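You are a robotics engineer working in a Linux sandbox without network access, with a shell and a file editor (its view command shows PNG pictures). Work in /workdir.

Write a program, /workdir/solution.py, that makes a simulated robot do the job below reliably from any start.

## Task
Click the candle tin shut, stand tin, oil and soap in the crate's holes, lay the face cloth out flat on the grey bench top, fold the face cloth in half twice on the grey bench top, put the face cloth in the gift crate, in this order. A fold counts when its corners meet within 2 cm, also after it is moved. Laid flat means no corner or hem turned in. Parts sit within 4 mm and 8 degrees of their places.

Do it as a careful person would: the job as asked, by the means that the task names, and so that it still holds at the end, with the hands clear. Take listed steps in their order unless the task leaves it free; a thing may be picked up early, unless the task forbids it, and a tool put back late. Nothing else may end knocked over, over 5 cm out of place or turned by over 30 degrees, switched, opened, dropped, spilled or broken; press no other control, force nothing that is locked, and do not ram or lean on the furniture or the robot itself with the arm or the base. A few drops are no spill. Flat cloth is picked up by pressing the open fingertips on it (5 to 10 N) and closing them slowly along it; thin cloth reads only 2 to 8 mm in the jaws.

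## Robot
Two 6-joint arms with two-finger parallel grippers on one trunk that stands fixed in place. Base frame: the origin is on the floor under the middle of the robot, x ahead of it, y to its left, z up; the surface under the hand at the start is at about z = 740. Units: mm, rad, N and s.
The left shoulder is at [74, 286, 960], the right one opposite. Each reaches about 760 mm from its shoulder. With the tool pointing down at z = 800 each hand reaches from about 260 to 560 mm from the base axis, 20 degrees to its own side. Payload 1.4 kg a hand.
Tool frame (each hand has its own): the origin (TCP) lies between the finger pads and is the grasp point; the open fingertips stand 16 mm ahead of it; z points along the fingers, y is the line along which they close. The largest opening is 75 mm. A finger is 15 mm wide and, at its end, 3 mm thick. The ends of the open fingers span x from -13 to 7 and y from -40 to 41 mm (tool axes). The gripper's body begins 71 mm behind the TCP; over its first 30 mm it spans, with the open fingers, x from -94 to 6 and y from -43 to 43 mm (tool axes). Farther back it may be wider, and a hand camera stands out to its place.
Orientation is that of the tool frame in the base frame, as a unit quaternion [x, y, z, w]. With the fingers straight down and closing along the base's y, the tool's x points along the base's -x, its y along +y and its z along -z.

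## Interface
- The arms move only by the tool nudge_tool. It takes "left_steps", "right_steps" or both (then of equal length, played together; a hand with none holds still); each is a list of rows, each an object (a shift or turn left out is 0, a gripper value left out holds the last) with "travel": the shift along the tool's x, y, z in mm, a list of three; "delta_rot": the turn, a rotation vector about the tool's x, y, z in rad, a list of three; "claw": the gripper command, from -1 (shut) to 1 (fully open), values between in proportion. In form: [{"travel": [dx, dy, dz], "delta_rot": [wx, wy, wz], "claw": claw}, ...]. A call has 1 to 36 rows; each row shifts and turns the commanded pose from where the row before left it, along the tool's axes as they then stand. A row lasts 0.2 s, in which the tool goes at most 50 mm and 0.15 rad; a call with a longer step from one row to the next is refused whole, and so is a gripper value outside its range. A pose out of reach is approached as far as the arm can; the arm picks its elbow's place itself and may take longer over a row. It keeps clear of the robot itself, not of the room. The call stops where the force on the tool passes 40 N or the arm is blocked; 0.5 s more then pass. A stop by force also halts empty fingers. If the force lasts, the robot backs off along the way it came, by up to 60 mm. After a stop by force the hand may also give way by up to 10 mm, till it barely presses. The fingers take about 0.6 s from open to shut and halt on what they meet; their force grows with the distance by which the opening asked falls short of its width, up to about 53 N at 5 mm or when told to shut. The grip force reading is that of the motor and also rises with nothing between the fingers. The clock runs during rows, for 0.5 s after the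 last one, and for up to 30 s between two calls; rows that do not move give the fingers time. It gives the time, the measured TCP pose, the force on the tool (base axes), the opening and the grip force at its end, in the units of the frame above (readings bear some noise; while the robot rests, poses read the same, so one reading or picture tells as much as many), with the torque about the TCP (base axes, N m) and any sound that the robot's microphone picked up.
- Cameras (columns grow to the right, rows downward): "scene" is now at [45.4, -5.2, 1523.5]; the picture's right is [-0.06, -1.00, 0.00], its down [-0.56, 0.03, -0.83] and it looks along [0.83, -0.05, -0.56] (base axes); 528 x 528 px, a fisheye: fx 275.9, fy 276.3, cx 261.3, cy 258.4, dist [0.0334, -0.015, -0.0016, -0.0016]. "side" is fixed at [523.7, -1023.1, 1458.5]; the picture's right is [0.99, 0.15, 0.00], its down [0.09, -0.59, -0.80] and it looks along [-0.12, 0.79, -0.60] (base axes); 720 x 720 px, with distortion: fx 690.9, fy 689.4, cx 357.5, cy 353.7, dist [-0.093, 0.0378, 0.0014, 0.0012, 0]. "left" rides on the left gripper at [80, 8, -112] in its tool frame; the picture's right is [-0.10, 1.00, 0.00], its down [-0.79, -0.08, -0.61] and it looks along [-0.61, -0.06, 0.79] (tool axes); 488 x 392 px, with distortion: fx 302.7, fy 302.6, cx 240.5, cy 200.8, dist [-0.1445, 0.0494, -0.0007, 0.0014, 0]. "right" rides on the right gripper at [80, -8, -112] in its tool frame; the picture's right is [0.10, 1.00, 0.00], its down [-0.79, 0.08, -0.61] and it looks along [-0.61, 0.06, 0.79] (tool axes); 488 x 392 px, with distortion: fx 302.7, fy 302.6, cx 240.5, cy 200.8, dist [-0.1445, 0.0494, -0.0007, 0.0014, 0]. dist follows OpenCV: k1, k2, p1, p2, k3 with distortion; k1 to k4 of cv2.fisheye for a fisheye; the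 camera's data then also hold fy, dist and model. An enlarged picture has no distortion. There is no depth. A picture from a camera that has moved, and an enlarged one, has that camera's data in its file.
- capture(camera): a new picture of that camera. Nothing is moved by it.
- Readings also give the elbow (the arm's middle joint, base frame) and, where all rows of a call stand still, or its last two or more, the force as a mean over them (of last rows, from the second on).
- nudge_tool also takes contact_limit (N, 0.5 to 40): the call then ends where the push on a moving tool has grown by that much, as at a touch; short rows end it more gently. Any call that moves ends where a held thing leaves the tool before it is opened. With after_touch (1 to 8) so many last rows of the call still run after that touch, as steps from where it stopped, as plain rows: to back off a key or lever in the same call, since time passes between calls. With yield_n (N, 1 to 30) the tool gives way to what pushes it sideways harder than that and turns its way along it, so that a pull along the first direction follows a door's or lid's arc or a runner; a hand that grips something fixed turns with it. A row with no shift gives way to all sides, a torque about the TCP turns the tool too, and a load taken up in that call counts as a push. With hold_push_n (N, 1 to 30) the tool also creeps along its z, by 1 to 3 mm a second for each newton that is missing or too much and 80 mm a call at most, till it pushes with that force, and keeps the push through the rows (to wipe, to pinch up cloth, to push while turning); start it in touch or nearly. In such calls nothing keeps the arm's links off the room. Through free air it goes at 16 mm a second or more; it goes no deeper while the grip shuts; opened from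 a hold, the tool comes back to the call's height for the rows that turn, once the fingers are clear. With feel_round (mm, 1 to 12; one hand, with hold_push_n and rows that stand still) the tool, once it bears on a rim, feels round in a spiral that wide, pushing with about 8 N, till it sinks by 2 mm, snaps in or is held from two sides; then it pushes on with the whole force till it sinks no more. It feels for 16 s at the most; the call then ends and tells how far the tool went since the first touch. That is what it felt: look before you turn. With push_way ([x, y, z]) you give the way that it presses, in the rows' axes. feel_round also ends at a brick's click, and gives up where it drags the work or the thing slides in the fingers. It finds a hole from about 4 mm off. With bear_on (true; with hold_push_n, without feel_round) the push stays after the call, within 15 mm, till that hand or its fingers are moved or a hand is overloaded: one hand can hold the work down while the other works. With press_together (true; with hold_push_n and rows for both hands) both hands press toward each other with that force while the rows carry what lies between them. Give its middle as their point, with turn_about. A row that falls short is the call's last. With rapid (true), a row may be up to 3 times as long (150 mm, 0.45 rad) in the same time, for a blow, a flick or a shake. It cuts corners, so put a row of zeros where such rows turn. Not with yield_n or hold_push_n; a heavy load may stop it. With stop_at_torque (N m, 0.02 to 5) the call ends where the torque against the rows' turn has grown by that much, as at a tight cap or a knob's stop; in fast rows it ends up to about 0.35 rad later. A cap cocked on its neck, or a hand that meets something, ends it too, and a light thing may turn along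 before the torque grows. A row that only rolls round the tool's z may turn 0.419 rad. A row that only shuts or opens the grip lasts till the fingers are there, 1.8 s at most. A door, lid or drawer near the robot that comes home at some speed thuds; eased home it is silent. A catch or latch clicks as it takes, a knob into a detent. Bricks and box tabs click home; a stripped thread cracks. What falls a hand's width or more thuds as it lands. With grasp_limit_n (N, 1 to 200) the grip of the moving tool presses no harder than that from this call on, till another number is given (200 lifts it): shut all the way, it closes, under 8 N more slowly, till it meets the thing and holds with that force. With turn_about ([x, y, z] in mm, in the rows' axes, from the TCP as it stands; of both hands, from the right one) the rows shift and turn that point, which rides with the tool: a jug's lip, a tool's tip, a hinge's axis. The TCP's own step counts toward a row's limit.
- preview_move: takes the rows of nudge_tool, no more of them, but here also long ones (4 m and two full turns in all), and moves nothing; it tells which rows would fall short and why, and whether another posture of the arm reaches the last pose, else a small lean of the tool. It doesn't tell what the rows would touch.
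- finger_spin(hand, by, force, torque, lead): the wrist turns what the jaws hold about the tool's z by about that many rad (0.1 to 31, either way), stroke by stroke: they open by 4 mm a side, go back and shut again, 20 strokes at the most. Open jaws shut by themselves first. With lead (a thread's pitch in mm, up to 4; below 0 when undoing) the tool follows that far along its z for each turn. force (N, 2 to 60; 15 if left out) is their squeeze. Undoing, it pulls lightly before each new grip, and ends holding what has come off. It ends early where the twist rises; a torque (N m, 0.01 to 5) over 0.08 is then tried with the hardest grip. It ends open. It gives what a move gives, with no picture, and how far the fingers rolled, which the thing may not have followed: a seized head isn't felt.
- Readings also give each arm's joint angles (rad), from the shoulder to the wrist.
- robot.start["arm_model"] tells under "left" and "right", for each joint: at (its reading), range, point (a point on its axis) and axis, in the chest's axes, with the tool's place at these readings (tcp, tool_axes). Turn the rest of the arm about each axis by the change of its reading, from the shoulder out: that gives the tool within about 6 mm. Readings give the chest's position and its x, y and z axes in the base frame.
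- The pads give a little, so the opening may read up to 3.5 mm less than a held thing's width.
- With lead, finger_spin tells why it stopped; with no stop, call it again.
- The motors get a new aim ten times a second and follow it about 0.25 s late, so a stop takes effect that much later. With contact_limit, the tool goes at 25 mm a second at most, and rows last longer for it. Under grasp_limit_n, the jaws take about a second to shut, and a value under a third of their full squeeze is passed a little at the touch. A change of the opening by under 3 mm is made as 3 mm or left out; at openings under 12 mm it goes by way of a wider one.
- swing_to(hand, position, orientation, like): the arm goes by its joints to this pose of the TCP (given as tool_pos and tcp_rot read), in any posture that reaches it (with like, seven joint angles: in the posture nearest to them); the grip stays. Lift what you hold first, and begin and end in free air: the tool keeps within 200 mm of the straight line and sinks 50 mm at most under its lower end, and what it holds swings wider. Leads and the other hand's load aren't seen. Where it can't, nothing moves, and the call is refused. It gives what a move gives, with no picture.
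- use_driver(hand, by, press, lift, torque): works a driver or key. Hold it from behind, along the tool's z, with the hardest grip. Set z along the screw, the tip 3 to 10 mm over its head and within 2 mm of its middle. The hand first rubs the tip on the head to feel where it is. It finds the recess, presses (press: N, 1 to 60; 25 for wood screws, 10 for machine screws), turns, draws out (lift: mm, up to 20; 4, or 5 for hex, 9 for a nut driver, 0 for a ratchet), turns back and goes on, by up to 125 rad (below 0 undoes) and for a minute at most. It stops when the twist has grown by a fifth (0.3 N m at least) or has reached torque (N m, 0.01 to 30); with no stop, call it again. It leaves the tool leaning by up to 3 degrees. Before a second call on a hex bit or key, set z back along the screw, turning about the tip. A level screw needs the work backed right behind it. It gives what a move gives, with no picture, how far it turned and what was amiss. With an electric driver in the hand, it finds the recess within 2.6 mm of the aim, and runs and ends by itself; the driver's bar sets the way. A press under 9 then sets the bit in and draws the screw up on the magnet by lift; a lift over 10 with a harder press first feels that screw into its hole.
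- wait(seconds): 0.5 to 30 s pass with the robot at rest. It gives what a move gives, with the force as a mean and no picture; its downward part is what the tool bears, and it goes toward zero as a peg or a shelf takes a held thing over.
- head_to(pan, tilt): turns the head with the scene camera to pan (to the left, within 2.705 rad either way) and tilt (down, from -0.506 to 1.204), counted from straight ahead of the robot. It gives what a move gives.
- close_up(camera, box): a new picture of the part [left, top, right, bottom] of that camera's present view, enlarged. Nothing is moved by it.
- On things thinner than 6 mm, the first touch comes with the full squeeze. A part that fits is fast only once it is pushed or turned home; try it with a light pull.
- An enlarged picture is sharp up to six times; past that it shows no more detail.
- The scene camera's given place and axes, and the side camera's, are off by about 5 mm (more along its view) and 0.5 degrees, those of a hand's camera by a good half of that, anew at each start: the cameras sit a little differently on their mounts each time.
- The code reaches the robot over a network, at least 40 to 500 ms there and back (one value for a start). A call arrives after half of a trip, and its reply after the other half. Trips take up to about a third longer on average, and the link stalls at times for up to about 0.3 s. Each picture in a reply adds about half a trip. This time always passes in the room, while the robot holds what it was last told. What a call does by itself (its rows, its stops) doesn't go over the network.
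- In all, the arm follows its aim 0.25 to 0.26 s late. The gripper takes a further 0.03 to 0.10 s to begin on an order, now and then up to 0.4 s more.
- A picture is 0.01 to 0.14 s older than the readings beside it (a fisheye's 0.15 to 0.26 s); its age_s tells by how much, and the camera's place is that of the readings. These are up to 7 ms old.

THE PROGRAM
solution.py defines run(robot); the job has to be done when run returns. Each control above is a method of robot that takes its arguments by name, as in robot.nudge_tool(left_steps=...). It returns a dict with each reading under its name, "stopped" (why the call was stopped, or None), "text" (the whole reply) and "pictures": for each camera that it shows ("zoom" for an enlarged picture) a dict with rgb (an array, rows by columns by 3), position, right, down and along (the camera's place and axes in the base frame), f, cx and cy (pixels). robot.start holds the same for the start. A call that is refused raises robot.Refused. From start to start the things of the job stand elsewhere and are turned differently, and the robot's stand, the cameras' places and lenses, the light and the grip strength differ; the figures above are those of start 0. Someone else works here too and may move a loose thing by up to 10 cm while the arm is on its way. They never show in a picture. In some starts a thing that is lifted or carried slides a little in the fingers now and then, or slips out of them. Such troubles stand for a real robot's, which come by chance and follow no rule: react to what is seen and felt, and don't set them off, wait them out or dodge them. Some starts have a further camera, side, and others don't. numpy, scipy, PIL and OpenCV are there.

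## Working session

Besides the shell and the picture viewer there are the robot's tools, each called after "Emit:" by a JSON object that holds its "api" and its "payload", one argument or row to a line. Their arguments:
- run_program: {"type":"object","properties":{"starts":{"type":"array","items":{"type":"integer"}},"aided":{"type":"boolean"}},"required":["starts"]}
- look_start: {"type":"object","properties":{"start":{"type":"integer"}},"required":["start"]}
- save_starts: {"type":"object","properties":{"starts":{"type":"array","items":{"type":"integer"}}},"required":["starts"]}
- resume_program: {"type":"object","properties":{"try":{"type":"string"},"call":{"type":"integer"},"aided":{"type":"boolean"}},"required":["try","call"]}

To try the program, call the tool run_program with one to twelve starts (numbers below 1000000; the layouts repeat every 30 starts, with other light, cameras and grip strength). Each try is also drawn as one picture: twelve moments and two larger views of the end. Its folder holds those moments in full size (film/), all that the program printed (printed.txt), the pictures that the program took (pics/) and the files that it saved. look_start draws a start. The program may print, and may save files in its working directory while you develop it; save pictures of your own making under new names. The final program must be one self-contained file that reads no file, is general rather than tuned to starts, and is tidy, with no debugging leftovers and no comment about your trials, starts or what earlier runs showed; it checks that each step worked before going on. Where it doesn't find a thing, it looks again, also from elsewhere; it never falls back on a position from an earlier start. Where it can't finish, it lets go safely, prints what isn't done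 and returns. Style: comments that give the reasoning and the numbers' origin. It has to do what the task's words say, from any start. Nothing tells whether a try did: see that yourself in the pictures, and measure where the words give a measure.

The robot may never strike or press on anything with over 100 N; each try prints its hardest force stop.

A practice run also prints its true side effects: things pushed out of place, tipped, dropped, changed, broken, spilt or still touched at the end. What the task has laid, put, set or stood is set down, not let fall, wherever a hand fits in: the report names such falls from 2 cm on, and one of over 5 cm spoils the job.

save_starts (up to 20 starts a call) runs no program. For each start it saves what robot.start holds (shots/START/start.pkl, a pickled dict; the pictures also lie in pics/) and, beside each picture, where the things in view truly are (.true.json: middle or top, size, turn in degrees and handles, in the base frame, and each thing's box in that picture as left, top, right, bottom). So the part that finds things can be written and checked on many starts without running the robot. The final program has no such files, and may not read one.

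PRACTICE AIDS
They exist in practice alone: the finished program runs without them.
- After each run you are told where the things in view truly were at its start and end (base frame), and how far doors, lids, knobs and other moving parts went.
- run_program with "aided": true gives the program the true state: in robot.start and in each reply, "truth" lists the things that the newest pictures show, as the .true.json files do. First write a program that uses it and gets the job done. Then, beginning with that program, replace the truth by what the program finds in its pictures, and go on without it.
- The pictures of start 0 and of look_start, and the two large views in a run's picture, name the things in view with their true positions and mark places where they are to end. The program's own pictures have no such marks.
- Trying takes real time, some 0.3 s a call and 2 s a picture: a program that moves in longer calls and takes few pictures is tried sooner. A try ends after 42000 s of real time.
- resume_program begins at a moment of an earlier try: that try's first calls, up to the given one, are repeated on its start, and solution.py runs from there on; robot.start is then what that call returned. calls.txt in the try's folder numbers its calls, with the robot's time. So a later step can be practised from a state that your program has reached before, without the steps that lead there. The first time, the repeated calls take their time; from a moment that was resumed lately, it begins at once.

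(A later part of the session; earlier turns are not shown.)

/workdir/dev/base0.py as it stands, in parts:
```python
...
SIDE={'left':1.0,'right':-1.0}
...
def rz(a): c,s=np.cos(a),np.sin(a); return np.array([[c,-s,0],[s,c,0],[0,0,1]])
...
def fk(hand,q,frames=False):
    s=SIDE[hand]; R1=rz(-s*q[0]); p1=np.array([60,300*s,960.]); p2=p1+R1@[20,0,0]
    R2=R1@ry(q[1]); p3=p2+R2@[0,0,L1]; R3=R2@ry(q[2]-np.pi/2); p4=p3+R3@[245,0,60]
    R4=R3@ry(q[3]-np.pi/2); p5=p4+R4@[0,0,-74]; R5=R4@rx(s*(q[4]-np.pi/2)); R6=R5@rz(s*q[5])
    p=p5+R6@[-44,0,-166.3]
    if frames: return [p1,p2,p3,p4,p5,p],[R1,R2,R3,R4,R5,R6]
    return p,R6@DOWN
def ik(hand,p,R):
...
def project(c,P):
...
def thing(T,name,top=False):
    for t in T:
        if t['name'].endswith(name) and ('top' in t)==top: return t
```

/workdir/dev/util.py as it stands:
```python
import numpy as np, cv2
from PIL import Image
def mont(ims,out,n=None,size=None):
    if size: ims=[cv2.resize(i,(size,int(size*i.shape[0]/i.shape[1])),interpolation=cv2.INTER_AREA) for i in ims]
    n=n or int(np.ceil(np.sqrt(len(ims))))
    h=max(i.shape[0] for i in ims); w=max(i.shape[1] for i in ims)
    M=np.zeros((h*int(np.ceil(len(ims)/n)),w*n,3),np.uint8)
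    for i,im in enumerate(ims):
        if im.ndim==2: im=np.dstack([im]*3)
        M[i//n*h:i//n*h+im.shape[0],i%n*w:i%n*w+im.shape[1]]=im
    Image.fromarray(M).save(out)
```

View /workdir/dev/m1.png

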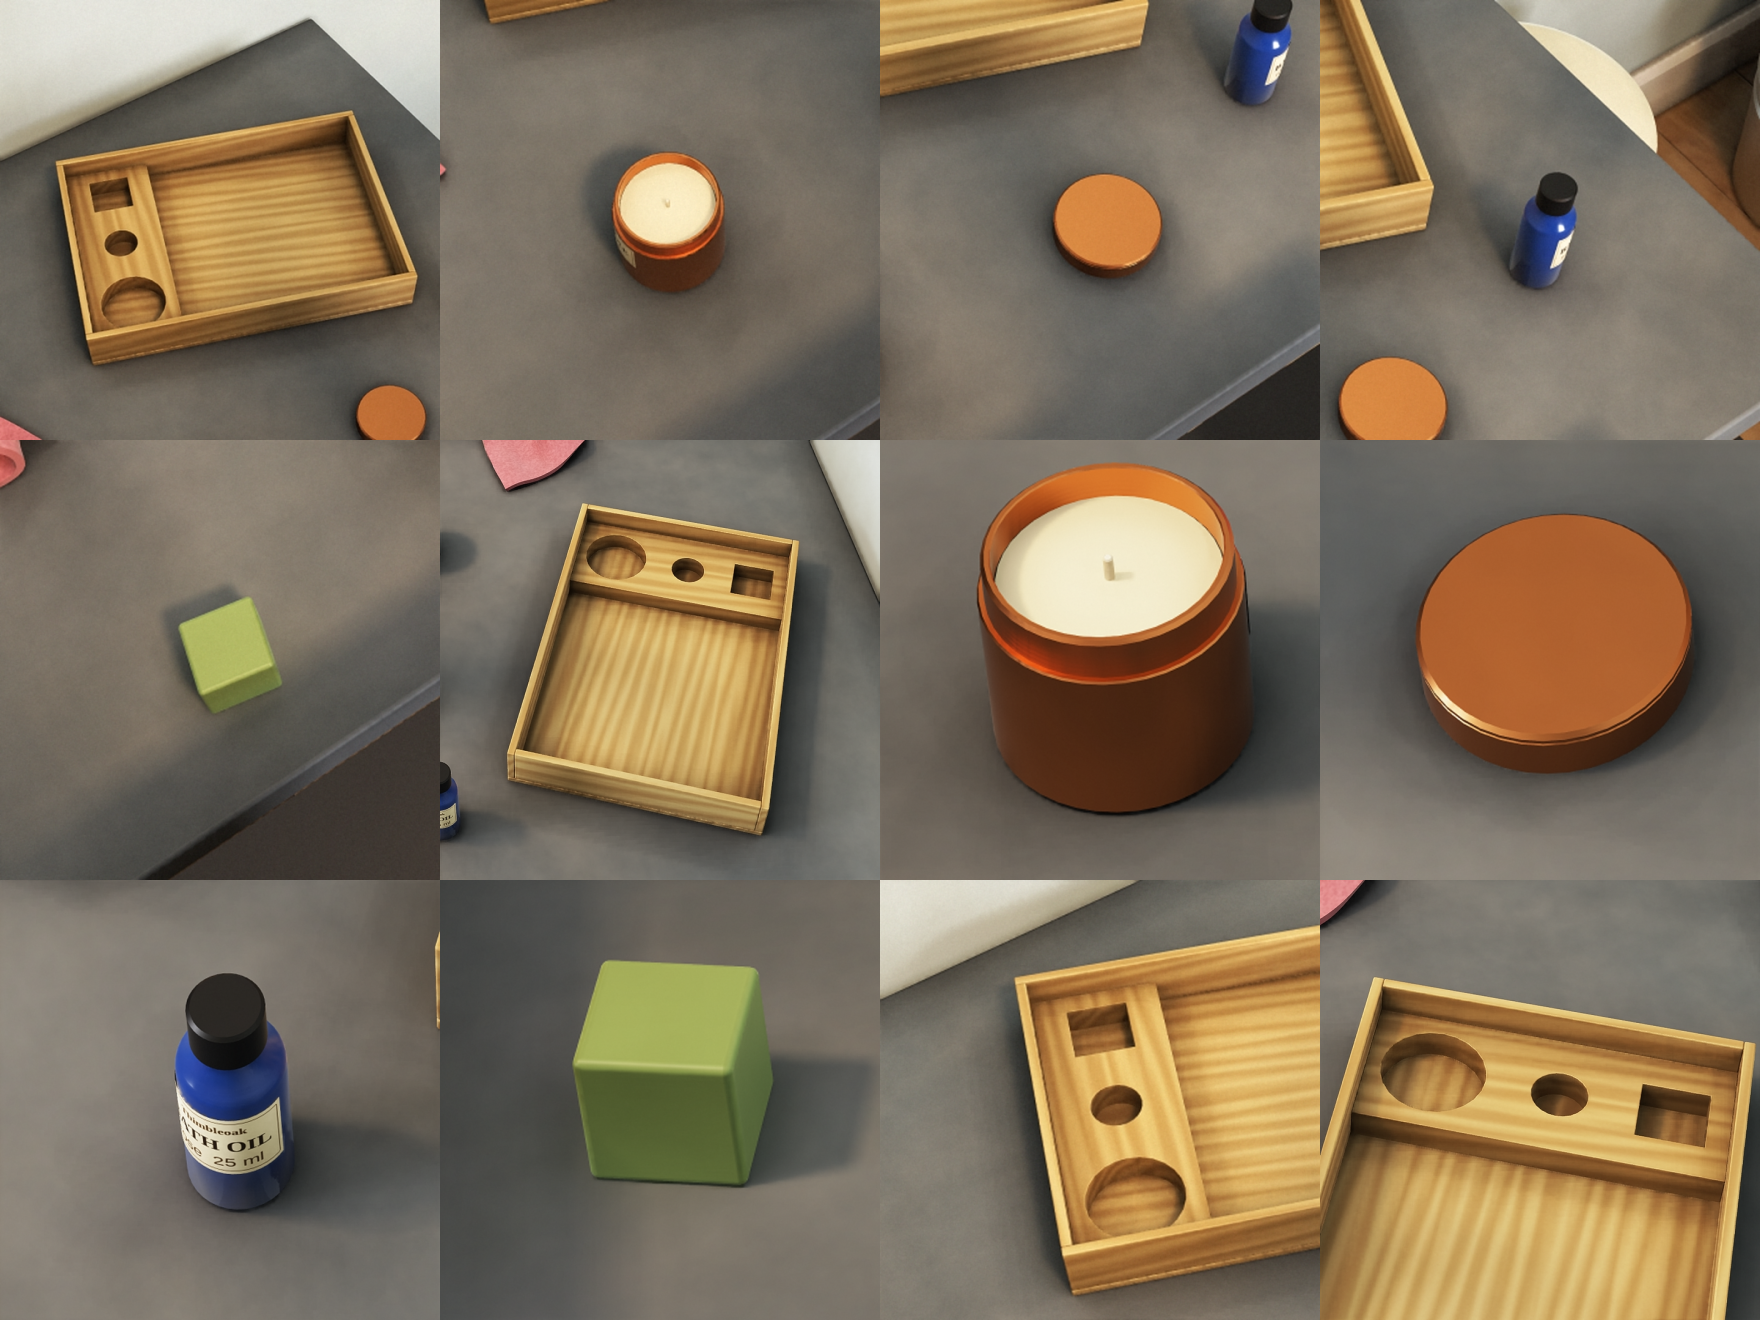

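View /workdir/dev/m2.png

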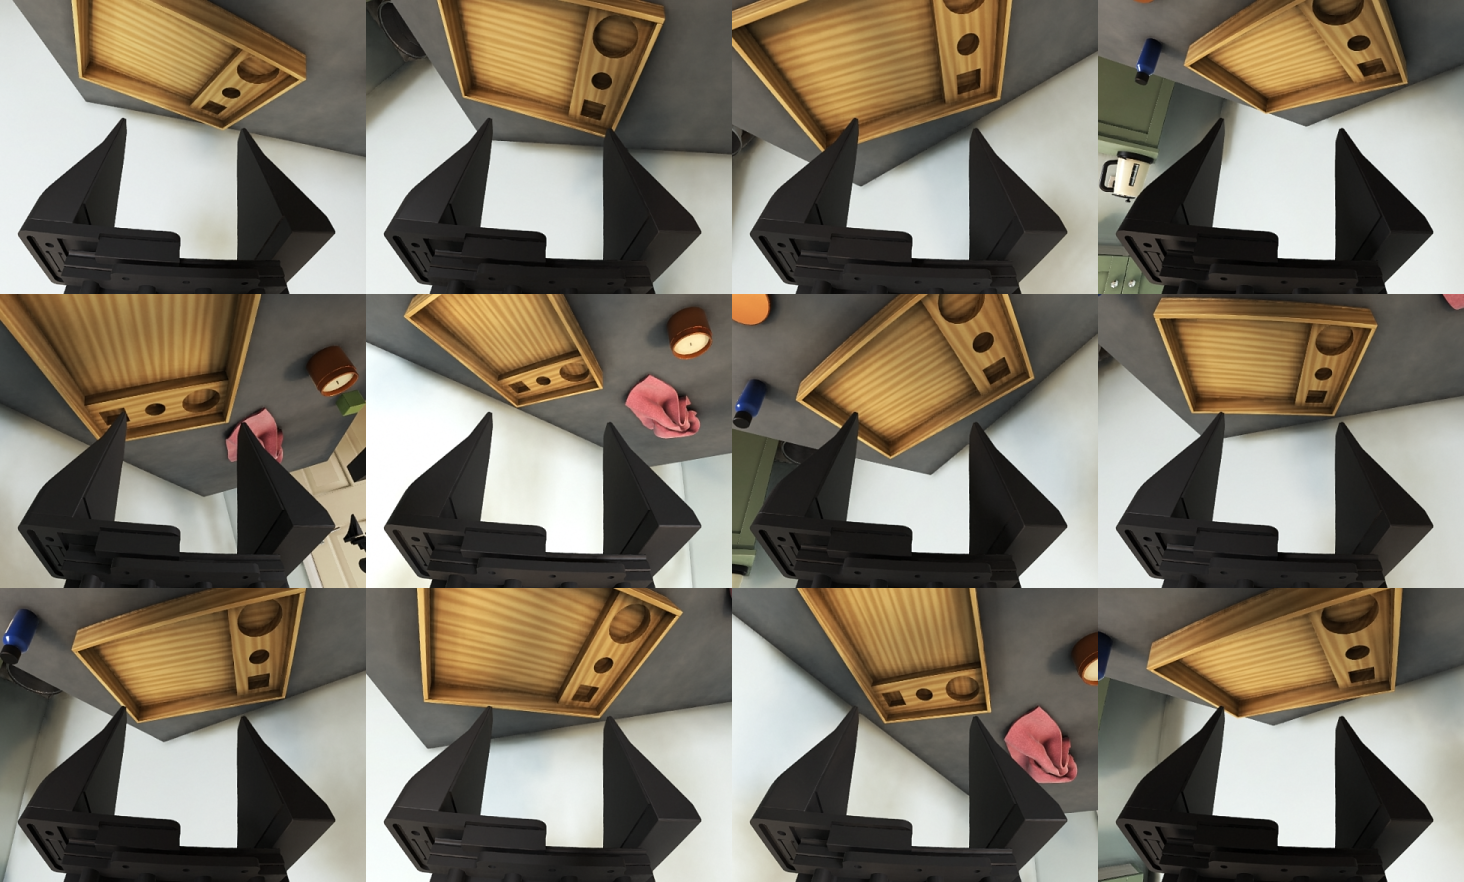

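```bash
cd /workdir; cat > dev/fit0.py <<'E'
exec(open('dev/base0.py').read())
import sys; sys.path.insert(0,'dev')
from util import *
from scipy.ndimage import gaussian_filter1d
def profiles(img,u,n,reach,step=0.5):
    d=np.arange(-reach,reach+1e-6,step); t=np.stack([-n[:,1],n[:,0]],1); acc=0
    for k in(-1.5,-.5,.5,1.5):
        xy=(u+k*t)[:,None,:]+d[None,:,None]*n[:,None,:]
        acc=acc+cv2.remap(img,xy[...,0].astype(np.float32),xy[...,1].astype(np.float32),cv2.INTER_LINEAR,borderMode=cv2.BORDER_REPLICATE)
    return d,acc/4
def seg(a,b,ds=6.):
    a,b=np.array(a,float),np.array(b,float); L=np.linalg.norm(b-a); n=max(3,int(L/ds)); s=(np.arange(n)+.5)/n
    return a+s[:,None]*(b-a),np.tile((b-a)/L,(n,1))
def circ(c,r,n=32):
    a=np.arange(n)*2*np.pi/n
    return np.array(c)+r*np.stack([np.cos(a),np.sin(a),0*a],1),np.stack([-np.sin(a),np.cos(a),0*a],1)
def rect(x0,x1,y0,y1,z,ds=6.):
    c=[(x0,y0,z),(x1,y0,z),(x1,y1,z),(x0,y1,z)]
    return [seg(c[i],c[(i+1)%4],ds) for i in range(4)]
def crate_model(eye,g):
    # returns pts,tan,kind (1 silhouette with outward = right of tangent, 0 inner)
    P=[];T=[];K=[]
    def add(pt,k):
        P.append(pt[0]);T.append(pt[1]);K.append(np.full(len(pt[0]),k))
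    front=[eye[1]<-102,eye[0]>142,eye[1]>102,eye[0]<-142]
    top=rect(-142,142,-102,102,40); bot=rect(-142,142,-102,102,0)
    for i in range(4):
        if front[i]: add(bot[i],1); add(top[i],0)
        else: add(top[i],1)
    for e in rect(-135,135,-95,95,40): add(e,0)
    zi,xi,x0,y0,r0,x1,y1,r1,x2,y2,h2=g
    add(circ((x0,y0,zi),r0),2); add(circ((x1,y1,zi),r1,20),2)
    for e in rect(x2-h2,x2+h2,y2-h2,y2+h2,zi,5): add(e,2)
    add(seg((xi,-95,zi),(xi,95,zi)),2)
    return np.vstack(P),np.vstack(T),np.hstack(K)
def hidden(P,eye):
    s=(40-P[:,2:])/(eye[2]-P[:,2:]); Q=P+s*(eye-P)
    return (abs(Q[:,0])>133)|(abs(Q[:,1])>93)
def fit(pics,x0,Rc,tc,geo0,free_geo=False,sched=(20,12,8,5,3,2,1.5,1.2,1,1),dark=None):
    xs=np.array(x0,float); geo=np.array(geo0,float); N=len(pics)
    def unpack(v): return v[:6*N].reshape(N,6),(v[6*N:] if free_geo else geo)
    v=np.r_[xs.ravel(),geo] if free_geo else xs.ravel().copy()
    def world(x,P): return (P@Rot.from_rotvec(x[3:]/100).as_matrix().T+x[:3])@Rc.T+tc
    for sg in sched:
        A=[];Bv=[];W=[]
        xs,g=unpack(v)
        for i,c in enumerate(pics):
            x=xs[i]; eye=Rot.from_rotvec(x[3:]/100).as_matrix().T@(Rc.T@(c['position']-tc)-x[:3])
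            P,T,K=crate_model(eye,g); u=project(c,world(x,P)); t=project(c,world(x,P+0.1*T))-u; t/=np.linalg.norm(t,axis=1)[:,None]
            n=np.stack([-t[:,1],t[:,0]],1); h,w=c['rgb'].shape[:2]
            ok=(u[:,0]>3)&(u[:,0]<w-4)&(u[:,1]>3)&(u[:,1]<h-4)&~((K==2)&hidden(P,eye))
            if dark is not None: ok&=~dark[np.clip(u[:,1].astype(int),0,h-1),np.clip(u[:,0].astype(int),0,w-1)]
            if sg>3: ok&=K==1
            d,pr=profiles(c['rgb'].astype(np.float32),u,n,3*sg+2)
            gr=gaussian_filter1d(pr,1.5,axis=1,order=1)
            e=np.where((K==1)[:,None],np.maximum(-(gr[...,0]-gr[...,2]),0),np.linalg.norm(gr,axis=2)/1.7)
            wt=e**3*np.exp(-d**2/2/sg**2); s=wt.sum(1)+1e-6; r=(wt*d).sum(1)/s; conf=s/(s+30)*ok
            J=np.zeros((len(P),len(v)))
            for k in list(range(6*i,6*i+6))+(list(range(6*N,len(v))) if free_geo else []):
                v2=v.copy(); v2[k]+=1e-3; xs2,g2=unpack(v2); P2=crate_model(eye,g2)[0] if k>=6*N else P
                if len(P2)!=len(P): continue
                J[:,k]=((project(c,world(xs2[i],P2))-u)*n).sum(1)/1e-3
            A.append(J);Bv.append(r);W.append(conf)
        A=np.vstack(A);r=np.hstack(Bv);w0=np.hstack(W); dv=np.zeros(len(v))
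        for it in range(5):
            w=w0/(1+((r-A@dv)/(0.5*sg))**2); dv=np.linalg.solve((A.T*w)@A+1e-3*sg*sg*np.eye(len(v)),(A.T*w)@r)
        v+=dv
    xs,g=unpack(v); ims=[]
    for x,c in zip(xs,pics):
        eye=Rot.from_rotvec(x[3:]/100).as_matrix().T@(Rc.T@(c['position']-tc)-x[:3]); im=c['rgb'].copy()
        for p in project(c,world(x,crate_model(eye,g)[0])): cv2.circle(im,(int(p[0]*8),int(p[1]*8)),6,(0,255,255),-1,cv2.LINE_AA,3)
        ims.append(im)
    return xs,g,ims,np.sqrt((w*r*r).sum()/w.sum()),w.sum()
if __name__=='__main__':
  np.set_printoptions(precision=2)
  allim=[]
  for s in (3,7,20):
    T,D,S,sc=pickle.load(open(f'runs/004_start{s}/e1.pkl','rb')); D=dict(D); cr=thing(T,'crate')
    Rc=rz(np.radians(cr['yaw'])); tc=np.array(cr['centre'])-[0,0,20]
    pics=[D['scenecrate'],D['sidecrate']]; g0=[20,59,97,56,29,97,-8,16,97,-62,19]
    xs,g,ims,e,n=fit(pics,np.zeros((2,6)),Rc,tc,g0,False,sched=(20,15,12,8,6,4,4,4))
    xs,g,ims,e,n=fit(pics,xs,Rc,tc,g0,True,sched=(3,)*12+(2,)*6+(1.5,)*6+(1,)*4); print(xs,g,e,n); allim+=ims
  mont(allim[:4],'dev/m1.png',2)
E
python3 dev/fit0.py
```

```text
[[-0.63 -2.32  6.26 -0.35  0.81  0.4 ]
 [ 4.52 -3.43 -3.79 -0.02  0.03  0.64]] [ 22.02  60.33  98.02  59.97  27.72  98.14  -7.    14.8   98.3  -65.91  17.88] 0.3308761071932432 639.0023588878967
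[[-6.65 -1.32 -8.43  0.21  0.27 -0.55]
 [ 1.93 -3.37  6.27 -0.02 -0.96  0.4 ]] [ 21.74  59.9   97.65  59.95  27.69  97.8   -7.01  14.76  97.81 -65.98  17.84] 0.35393795762942576 605.89495733337
[[-5.58  6.7  20.06 -0.1   1.7   0.94]
 [ 2.33  6.36  0.64  0.52  0.25  0.45]] [ 22.07  60.4   98.18  59.92  27.7   98.11  -7.05  14.76  98.16 -66.01  17.83] 0.33104783807462457 655.3926824685936
```

View /workdir/dev/m1.png

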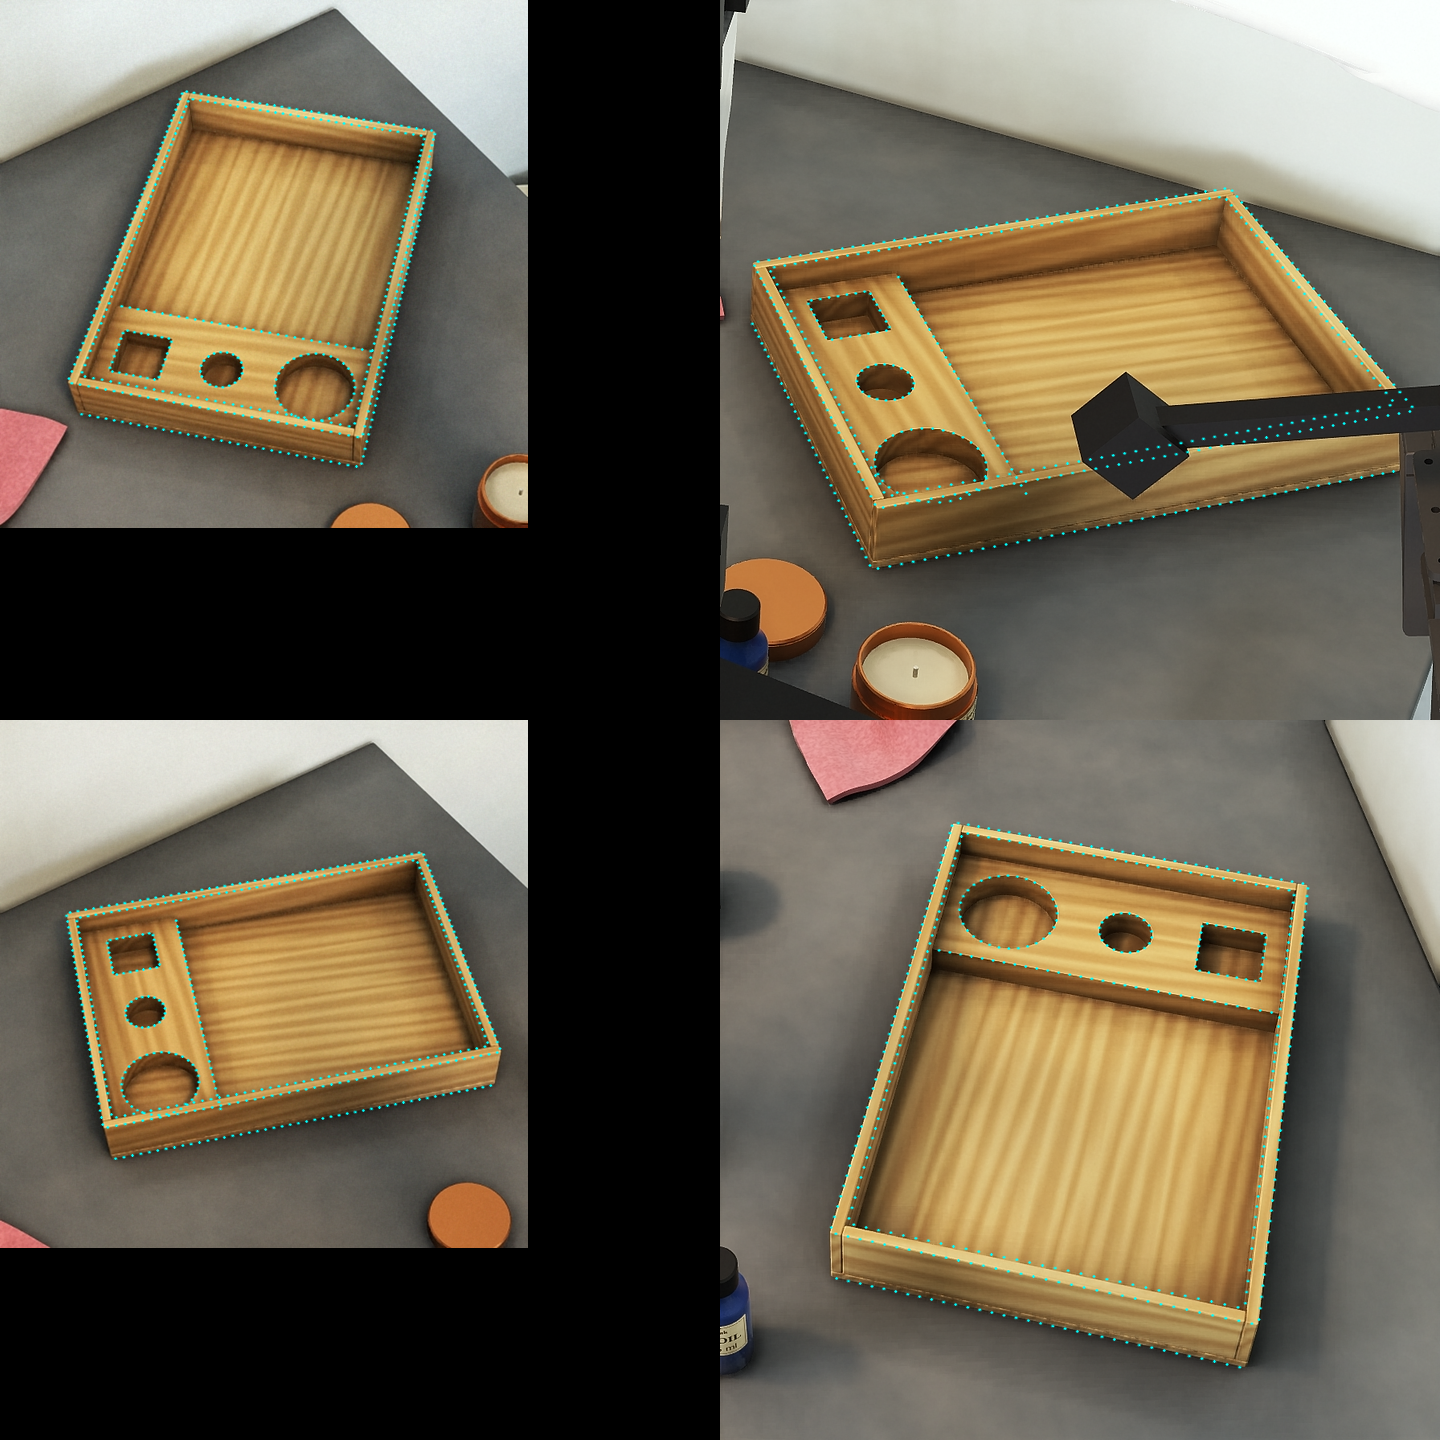

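```bash
cd /workdir; sed -i 's/rect(-135,135,-95,95,40)/rect(-136,136,-96,96,40)/' dev/fit0.py; cat > dev/fit1.py <<'E'
exec(open('dev/fit0.py').read().split("if __name__")[0])
np.set_printoptions(precision=1)
G=[22,60,98,60,27.75,98,-7,14.75,98,-66,17.8]
out={}
for s in (3,7,20):
    T,D,S,sc=pickle.load(open(f'runs/004_start{s}/e1.pkl','rb')); cr=thing(T,'crate')
    Rc=rz(np.radians(cr['yaw'])); tc=np.array(cr['centre'])-[0,0,20]
    st=np.array([x[2]['rgb'].max(2) for x in S]); dark=cv2.dilate((np.percentile(st,80,axis=0)<75).astype(np.uint8),np.ones((9,9)))>0
    ims=[];out[s]=[]
    for q,(p,R),pic in S:
        xs,g,im,e,n=fit([pic],np.zeros((1,6)),Rc,tc,G,False,sched=(14,12,10,8,6,5,4,4,3,2,2,1.5,1,1,1),dark=dark); ims+=im
        x=xs[0]; # apparent crate = A * true crate ; true cam = A^-1 read cam
        Ra=Rc@Rot.from_rotvec(x[3:]/100).as_matrix()@Rc.T; ta=tc+Rc@x[:3]-Ra@tc
        pt=Ra.T@(p-ta); Rt=Ra.T@R; rv=np.degrees(Rot.from_matrix(Ra.T).as_rotvec())
        print(s,np.degrees(q),'dp',pt-p,'rot base',rv,'tool',R.T@rv,'%.2f %d'%(e,n))
        out[s].append((q,p,R,pt,Rt,e,n))
    if s==7: mont(ims[:12],'dev/m2.png',4,366)
pickle.dump(out,open('dev/cal.pkl','wb'))
E
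python3 dev/fit1.py
```

```text
3 [  9.7  -9.7 127.9  26.  106.5   6. ] dp [-4.8  6.6 -0.3] rot base [ 2.8  0.2 -0.4] tool [-2.   0.5  1.9] 0.20 315
3 [ 15.9  34.6  62.   75.4 113.9  33.2] dp [-1.8  5.5 -0.7] rot base [ 2.6  0.3 -1.9] tool [-1.6  1.7  2.3] 0.17 265
3 [-8.2 21.9 90.1 45.6 84.7 30.9] dp [-0.8  4.4  6. ] rot base [ 2.8 -0.1 -1.5] tool [-1.7  1.1  2.5] 0.13 185
3 [ 26.4  24.   84.5  69.2 128.4  87.2] dp [ 1.   5.6 -2.5] rot base [ 2.3 -0.1 -1.8] tool [0.2 1.9 2.2] 0.19 305
3 [-14.9  44.4  63.4  74.6  63.  -76.1] dp [-5.9 -3.8  4.7] rot base [ 2.3  0.1 -2.3] tool [-0.2 -2.3  2.3] 0.16 289
3 [-24.7  -7.  110.   55.1  64.7 -58.3] dp [-6.2  2.6  3.2] rot base [ 3.  -0.4 -1.1] tool [-1.1 -2.   2.3] 0.17 312
3 [ 0.8 11.4 99.6 49.9 98.3 61. ] dp [1.6 5.4 5. ] rot base [ 2.7 -0.3 -1.5] tool [-1.   1.8  2.3] 0.16 274
3 [  4.6  -2.4 107.6  48.1  97.2  23.8] dp [-2.7  6.1  3.4] rot base [ 2.8  0.2 -1.2] tool [-1.7  1.   2.3] 0.23 312
3 [  9.   -0.2 112.1  44.3 108.3  47.5] dp [-0.9  6.8  2.3] rot base [ 2.8 -0.2 -1.1] tool [-1.3  1.6  2.2] 0.17 293
3 [-13.7  21.1  89.7  48.6  76.5  -5.2] dp [-4.3  4.3  5.9] rot base [ 2.8 -0.2 -1.6] tool [-2.  -0.3  2.5] 0.15 258
3 [-21.4  38.8  59.5  80.7  58.7 -73.9] dp [-6.1 -2.5  4.6] rot base [ 2.7  0.  -2. ] tool [-0.5 -2.4  2.2] 0.16 262
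3 [ -8.5  12.7  91.2  56.3  81.2 -54.6] dp [-7.3  0.7  1.8] rot base [ 2.8  0.2 -1.5] tool [-1.4 -1.6  2.4] 0.15 303
3 [ 19.7   8.3 117.4  31.9 124.   63.9] dp [-0.5  6.3 -0.9] rot base [ 2.6 -0.1 -0.8] tool [-0.7  1.8  2. ] 0.17 317
3 [-15.8   8.1 114.6  33.   69.  -31.4] dp [-6.2  4.3  4.4] rot base [ 2.9  0.  -1. ] tool [-1.8 -1.1  2.2] 0.22 307
3 [ 13.1  33.6  60.   81.  109.4  37.2] dp [-1.1  6.8  0.5] rot base [ 2.5  0.1 -2. ] tool [-1.6  1.6  2.2] 0.16 312
3 [-21.4  15.6 100.7  42.2  62.8 -37.6] dp [-6.7  2.7  4.6] rot base [ 3.  -0.2 -1.2] tool [-1.6 -1.5  2.4] 0.17 273
3 [ 14.8  21.3  89.7  58.  112.9  69.1] dp [1.  6.5 0.9] rot base [ 2.5 -0.1 -1.7] tool [-0.6  2.   2.2] 0.19 306
3 [  8.   41.7  66.6  71.1 117.9  74.8] dp [ 3.3  3.9 -1.1] rot base [ 2.4 -0.5 -2.2] tool [-0.3  2.3  2.4] 0.17 220
3 [  4.9  21.9  89.7  57.1  97.7 -76.7] dp [-6.9 -1.1  1. ] rot base [ 2.3  0.5 -1.8] tool [-1.  -1.7  2.1] 0.17 314
3 [  5.8  20.5 102.   36.9 109.2  17.5] dp [-3.3  4.8 -0.5] rot base [ 2.9 -0.2 -1.4] tool [-2.   0.9  2.4] 0.16 293
3 [-15.9  29.   79.2  56.3  77.2   0. ] dp [-3.   4.   6.2] rot base [ 2.8 -0.3 -1.8] tool [-2.2 -0.1  2.5] 0.14 244
3 [ 17.4  22.9  97.1  50.9 127.9  85.2] dp [ 1.8  4.6 -1.7] rot base [ 2.5 -0.3 -1.5] tool [0.2 2.  2.1] 0.17 263
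7 [  4.5  -8.4 127.3  24.  103.3   1.7] dp [ 0.  -2.2 -9.9] rot base [ 0.9  3.8 -0.6] tool [-0.4  3.9  0.3] 0.22 334
7 [ 12.5  35.2  61.2  74.1 113.3  29.9] dp [-1.1 -5.9 -2.5] rot base [-0.1  3.6 -1.3] tool [ 1.5  3.5 -0.1] 0.16 302
7 [-11.1  25.2  85.4  47.6  83.9  28.1] dp [-1.9  1.6 -6.5] rot base [ 1.6  3.9 -1.2] tool [1.5 3.6 1.9] 0.14 258
7 [ 22.5  23.3  85.7  66.1 128.1  82.7] dp [1.6 0.3 0.5] rot base [-0.7  4.2 -1.2] tool [ 3.9  1.3 -1.6] 0.31 272
7 [-17.4  50.1  53.2  80.4  63.5 -78.8] dp [ 1.6  3.9 -1.4] rot base [ 1.8  3.5 -1.4] tool [-3.  -0.2  3. ] 0.15 253
7 [-28.   -2.6 105.9  56.3  63.4 -61.4] dp [ 2.3  6.8 -6.7] rot base [ 3.1  3.3 -1.1] tool [-3.2  0.9  3.2] 0.19 333
7 [-3.2 13.5 97.1 49.8 96.8 57.6] dp [-2.2  0.8 -5.7] rot base [ 1.3  4.  -1. ] tool [3.1 2.8 0.8] 0.17 336
7 [  0.   -0.4 105.7  47.6  95.3  19.8] dp [-1.2 -2.3 -7. ] rot base [ 1.   4.  -1.2] tool [1.  4.  1.1] 0.20 389
7 [  4.4   1.2 110.9  42.7 106.4  42.8] dp [-1.7 -2.7 -7. ] rot base [ 0.8  3.8 -1. ] tool [2.3 3.3 0.3] 0.21 364
7 [-16.7  25.1  83.9  51.5  75.6  -8.2] dp [-0.4  3.8 -5.4] rot base [ 2.   3.7 -1.2] tool [-1.   3.6  2.4] 0.12 322
7 [-12.   16.2  86.9  57.2  79.9 -57.4] dp [ 0.8  2.2 -6.6] rot base [ 1.9  3.9 -1.2] tool [-3.6  1.6  2.2] 0.15 323
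7 [ 15.1   8.5 117.5  29.  122.2  59. ] dp [-0.8 -5.2 -7.9] rot base [-0.   3.7 -0.8] tool [ 2.9  2.3 -0.9] 0.23 338
7 [-19.1  12.  109.9  35.5  67.6 -35. ] dp [ 0.6  4.7 -5.9] rot base [ 2.3  3.8 -1.3] tool [-2.3  2.6  3.1] 0.18 362
7 [  9.7  34.4  58.8  80.1 109.1  33.6] dp [-1.5 -4.4 -1.4] rot base [ 0.2  3.7 -1.2] tool [1.6 3.6 0. ] 0.17 391
7 [-24.3  20.1  94.6  45.6  61.7 -40.3] dp [ 1.4  5.6 -5.7] rot base [ 2.7  3.7 -1.2] tool [-2.5  2.2  3.5] 0.15 347
7 [ 10.9  21.8  89.3  56.3 111.9  65. ] dp [-2.2 -3.7 -4.3] rot base [ 0.1  3.8 -1.1] tool [ 3.3  2.2 -0.2] 0.19 360
7 [  4.7  43.3  63.7  70.7 117.6  71. ] dp [-2.2 -1.8 -2.3] rot base [ 0.5  3.4 -1.3] tool [ 3.2  1.8 -0.4] 0.14 278
7 [  1.3  23.8  87.1  57.4  97.3 -80.3] dp [ 0.9  0.5 -6. ] rot base [ 0.8  3.8 -1. ] tool [-3.9 -0.   0.7] 0.13 276
7 [  2.1  22.  100.2  36.1 107.5  13.9] dp [-1.6 -2.7 -6.4] rot base [ 0.9  3.8 -1.1] tool [0.4 4.1 0.2] 0.20 282
7 [-18.7  33.1  72.7  59.   76.2  -2.9] dp [-1.   4.1 -3.7] rot base [ 2.   3.6 -1.3] tool [-0.6  3.6  2.4] 0.13 279
7 [ 13.4  23.   97.   48.2 127.   80.6] dp [-1.8 -4.3 -5.9] rot base [ 0.   3.7 -1. ] tool [ 3.4  1.2 -1.3] 0.22 307
7 [ -5.2  27.5  91.1  43.8  81.8 -70.5] dp [ 0.1  1.3 -6.3] rot base [ 1.2  4.1 -1. ] tool [-3.9  0.8  1.8] 0.15 226
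20 [  2.8  -0.7 120.4  22.9 102.2   0.2] dp [ 3.   1.3 -3. ] rot base [-1.6  2.7  3.4] tool [-0.9  1.9 -4.1] 0.22 311
20 [ 10.9  47.   41.2  81.9 113.   28.2] dp [ 3.7 -3.6  0.2] rot base [-0.   3.5  3.3] tool [-0.1  2.3 -4.2] 0.17 263
20 [ 19.9  30.   76.1  67.5 128.   79.5] dp [ 1.  -4.2 -1. ] rot base [-0.9  4.3  2.8] tool [ 1.5  1.2 -4.9] 0.18 277
20 [-26.2   4.8  98.3  55.9  64.4 -59.1] dp [ 3.4  7.  -1.1] rot base [0.1 0.2 3.1] tool [-1.8 -0.2 -2.5] 0.16 326
20 [-3.7 21.  87.3 51.7 96.6 57. ] dp [ 0.1 -0.9 -1.4] rot base [-0.1  2.2  3.7] tool [ 0.9  1.8 -3.7] 0.18 241
20 [-1.1  7.1 97.7 47.7 94.7 18.6] dp [ 2.6 -1.5 -1.5] rot base [-0.8  2.2  3.3] tool [-0.1  2.1 -3.5] 0.20 322
20 [  2.8   8.4 103.2  42.7 105.6  41.6] dp [ 0.8 -2.1 -2.1] rot base [-0.7  2.7  3.4] tool [ 0.4  2.  -3.9] 0.19 290
20 [-16.1  33.5  71.2  55.5  75.9  -7.3] dp [ 3.2  1.9 -0.3] rot base [0.  0.9 3.2] tool [-1.1  1.5 -2.8] 0.16 262
20 [-11.8  24.5  75.6  60.3  80.1 -57.2] dp [ 3.   5.2 -2. ] rot base [0.2 1.3 3.5] tool [-2.2  0.  -3. ] 0.14 301
20 [ 12.7  14.9 109.7  29.2 121.   56.5] dp [ 0.5 -3.2 -2.5] rot base [-1.5  3.6  3.2] tool [ 0.9  1.6 -4.7] 0.19 292
20 [-18.2  19.1 100.6  37.2  68.2 -34. ] dp [ 3.4  4.2 -0.3] rot base [-0.2  0.5  3.1] tool [-1.6  0.7 -2.6] 0.20 316
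20 [-23.   27.1  84.5  47.1  62.1 -39.2] dp [ 3.6  5.6 -0.2] rot base [-0.  -0.1  3.1] tool [-1.7  0.3 -2.6] 0.16 273
20 [  9.1  29.3  78.6  58.9 111.5  63.1] dp [ 1.  -2.9 -1.3] rot base [-0.3  3.2  3.5] tool [ 1.1  1.7 -4.3] 0.18 287
20 [  0.4  31.7  74.8  61.2  97.1 -81.1] dp [ 1.7  6.1 -3.2] rot base [0.3 2.3 3.6] tool [-2.  -0.8 -3.7] 0.10 300
20 [  1.   29.4  89.1  39.6 107.2  13.2] dp [ 2.  -1.6 -2.1] rot base [-0.2  3.   3.4] tool [-0.6  2.1 -3.9] 0.16 293
20 [-18.   43.   56.5  65.2  76.7  -2.1] dp [ 3.2  1.7 -0.1] rot base [0.4 0.8 3.2] tool [-1.   1.6 -2.8] 0.15 260
20 [ 11.5  29.8  87.3  49.6 126.6  78.2] dp [-0.4 -2.9 -1.6] rot base [-0.6  4.2  3. ] tool [ 1.5  1.3 -4.8] 0.18 240
20 [-20.7  18.6 109.1  21.5  67.6 -38.8] dp [ 2.9  5.4 -2.1] rot base [-0.6  0.6  3. ] tool [-1.6  0.6 -2.6] 0.20 332
20 [ -8.6  28.5  67.9  64.5  83.8 -17.2] dp [ 3.7  1.8 -0.5] rot base [0.2 1.4 3.6] tool [-1.6  1.4 -3.2] 0.15 265
20 [  1.1  38.5  52.5  76.4 101.7  46.4] dp [ 1.3 -2.5 -0.3] rot base [0.4 2.5 3.6] tool [ 0.4  2.1 -3.9] 0.17 244
20 [  5.9  15.6 104.1  33.9 114.6  41. ] dp [ 0.8 -2.8 -2.6] rot base [-0.9  3.3  3.2] tool [ 0.5  2.  -4.2] 0.19 272
20 [ -1.4  22.6  72.8  62.4  98.  -22.7] dp [ 4.3  1.6 -1.5] rot base [-0.2  2.6  3.6] tool [-1.8  1.5 -3.7] 0.17 271
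```

```bash
cd /workdir; cat > dev/fit2.py <<'E'
exec(open('dev/base0.py').read())
from scipy.optimize import least_squares
np.set_printoptions(precision=2)
out=pickle.load(open('dev/cal.pkl','rb'))
def grav(h,q):
    P,R=fk(h,q,True); s=SIDE[h]
    ms=[(1.0,(P[1]+P[2])/2,2),(0.9,(P[2]+P[3])/2,3),(0.45,P[3]+R[3]@[30,0,-50],4),(0.4,P[4]+R[4]@[0,0,-20],5),(0.55,P[4]+R[5]@[0,0,-80],6)]
    ax=[np.array([0,0,-s]),R[0][:,1],R[0][:,1],R[0][:,1],s*R[3][:,0],s*R[4][:,2]]; pt=[P[0],P[1],P[2],P[3],P[4],P[4]]
    return np.array([sum(ax[j]@np.cross(c-pt[j],[0,0,-9.81*m])/1000 for m,c,k in ms if k>j) for j in range(6)])
for mode in ['off','off+grav','off+grav+link','off+grav+back']:
  for s,rows in out.items():
    rows=[r for r in rows]
    def res(v):
        R_=[];prev=None
        for q,p,R,pt,Rt,e,n in rows:
            q=ik('right',p,R); g=grav('right',q); dq=np.radians(v[:6])
            if 'grav' in mode: dq=dq+np.radians(v[15:21])*g
            if 'back' in mode and prev is not None: dq=dq+np.radians(v[21:27])*np.sign(q-prev)
            prev=q
            P,Rs=fk('right',q+dq,True); p2,R2=fk('right',q+dq)
            if 'link' in mode: p2=p2+Rs[1]@[v[21],0,v[22]]+Rs[2]@[v[23],v[24],v[25]]+[0,0,v[26]]
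            Rm=Rot.from_rotvec(np.radians(v[9:12])).as_matrix(); cam=np.array([80,-8,-112.])
            p2=p2+R2@(cam+v[6:9]-Rm@cam); R2=R2@Rm
            Z=rz(np.radians(v[14])); c=np.array([540,-350,0]); p2=Z@(p2-c)+c+[v[12],v[13],0]; R2=Z@R2
            R_.append(np.r_[p2-pt,np.degrees(Rot.from_matrix(R2@Rt.T).as_rotvec())*4])
        return np.r_[np.ravel(R_),v[:6]/3*.3,v[6:9]/2*.3,v[9:12]/.3*.3,v[12:14]/.3*.3,v[14]/.3*.3,v[15:]*.1]
    r=least_squares(res,np.zeros(27),loss='soft_l1'); e=res(r.x)[:6*len(rows)].reshape(-1,6); v=r.x
    print(mode,s,'rms',np.sqrt((e**2).mean(0))/[1,1,1,4,4,4],'\n   off',v[:6],'cam',v[6:12],'crate',v[12:15],'\n   g',v[15:21],'x',v[21:])
print(grav('right',out[3][0][0]),grav('right',out[3][1][0]))
E
python3 dev/fit2.py
```

```text
off 3 rms [0.24 0.62 0.71 0.1  0.13 0.12] 
   off [-0.98  0.1   0.07 -0.03 -2.23  1.63] cam [ 2.64  3.24 -4.65 -0.25 -0.06 -0.13] crate [-0.07 -0.    0.09] 
   g [0. 0. 0. 0. 0. 0.] x [0. 0. 0. 0. 0. 0.]
off 7 rms [0.61 1.61 1.07 0.1  0.19 0.13] 
   off [-0.29  0.27  0.14  3.58 -0.75  0.81] cam [ 0.01 -2.09  0.7   0.08 -0.03  0.11] crate [14.48 -0.09 -0.18] 
   g [0. 0. 0. 0. 0. 0.] x [0. 0. 0. 0. 0. 0.]
off 20 rms [0.27 0.66 0.46 0.09 0.07 0.13] 
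   off [-0.22 -0.1   0.45  1.56 -1.08 -4.04] cam [-3.82  0.83 -0.03 -0.15 -0.08 -0.07] crate [ 7.69 -0.06 -0.49] 
   g [0. 0. 0. 0. 0. 0.] x [0. 0. 0. 0. 0. 0.]
off+grav 3 rms [0.24 0.58 0.55 0.1  0.11 0.13] 
   off [-0.98  0.03  2.08 -0.25 -2.24  1.62] cam [ 2.84  3.22 -4.3  -0.25 -0.01 -0.13] crate [-0.02 -0.01  0.07] 
   g [-0.    0.   -0.41  0.56 -0.29  0.  ] x [0. 0. 0. 0. 0. 0.]
off+grav 7 rms [0.49 1.55 1.02 0.1  0.19 0.11] 
   off [-0.28  0.57 -1.25  3.68 -0.75  0.79] cam [-0.01 -2.1   1.85  0.08 -0.12  0.11] crate [13.25 -0.08 -0.21] 
   g [ 0.   -0.01  0.17  0.46  0.37  0.  ] x [0. 0. 0. 0. 0. 0.]
off+grav 20 rms [0.27 0.65 0.44 0.09 0.09 0.12] 
   off [-0.22  0.13  0.89  1.49 -1.08 -4.04] cam [-3.89  0.82  0.28 -0.14 -0.1  -0.07] crate [ 7.14 -0.06 -0.5 ] 
   g [ 0.   -0.02 -0.12  0.28  0.06  0.  ] x [0. 0. 0. 0. 0. 0.]
off+grav+link 3 rms [0.24 0.57 0.56 0.1  0.11 0.13] 
   off [-1.07 -0.14  1.91 -0.15 -2.23  1.58] cam [ 2.82  3.3  -4.24 -0.27 -0.02 -0.14] crate [-0.11 -0.    0.11] 
   g [-0.    0.02 -0.4   0.67 -0.27  0.  ] x [-0.44 -0.45  0.82  0.59 -0.27  0.17]
off+grav+link 7 rms [0.52 1.54 1.   0.1  0.19 0.11] 
   off [-0.1   0.6  -1.45  3.18 -0.76  0.81] cam [ 0.51 -2.17  6.51  0.1  -0.12  0.11] crate [ 7.29 -0.07 -0.36] 
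   g [ 0.   -0.01  0.33  0.29  0.39  0.  ] x [ 0.44  2.44  3.67 -0.83  1.92  4.51]
off+grav+link 20 rms [0.25 0.7  0.51 0.09 0.09 0.12] 
   off [ 0.04  0.33  0.65  1.33 -1.08 -3.96] cam [-3.43  0.79  5.2  -0.11 -0.1  -0.07] crate [ 0.8  -0.01 -0.66] 
   g [ 0.   -0.02 -0.05  0.09  0.08  0.  ] x [-0.07  2.71  3.43 -1.3   0.95  3.79]
off+grav+back 3 rms [0.24 0.61 0.54 0.08 0.12 0.12] 
   off [-0.98  0.05  2.15 -0.26 -2.23  1.63] cam [ 2.86  3.22 -4.27 -0.25  0.   -0.13] crate [-0.07 -0.    0.07] 
   g [-0.    0.   -0.43  0.58 -0.53 -0.  ] x [ 0.    0.01  0.02  0.02 -0.05 -0.02]
off+grav+back 7 rms [0.45 1.5  1.05 0.09 0.18 0.12] 
   off [-0.29  0.72 -1.98  3.67 -0.77  0.77] cam [ 0.01 -2.04  1.33  0.08 -0.1   0.1 ] crate [12.67 -0.08 -0.22] 
   g [ 0.   -0.01  0.3   0.32  0.02 -0.  ] x [-0.07 -0.06 -0.03 -0.02 -0.08 -0.1 ]
off+grav+back 20 rms [0.27 0.56 0.35 0.08 0.09 0.11] 
   off [-0.2   0.29 -0.35  1.48 -1.09 -4.06] cam [-3.92  0.8  -0.24 -0.13 -0.1  -0.07] crate [ 6.35 -0.06 -0.5 ] 
   g [ 0.   -0.01  0.09  0.2  -0.36 -0.  ] x [-0.08 -0.03  0.03  0.04 -0.12 -0.13]
[ 0.    4.14  5.36  0.93 -0.12 -0.  ] [ 0.    8.98  4.86  0.32 -0.2   0.  ]
```

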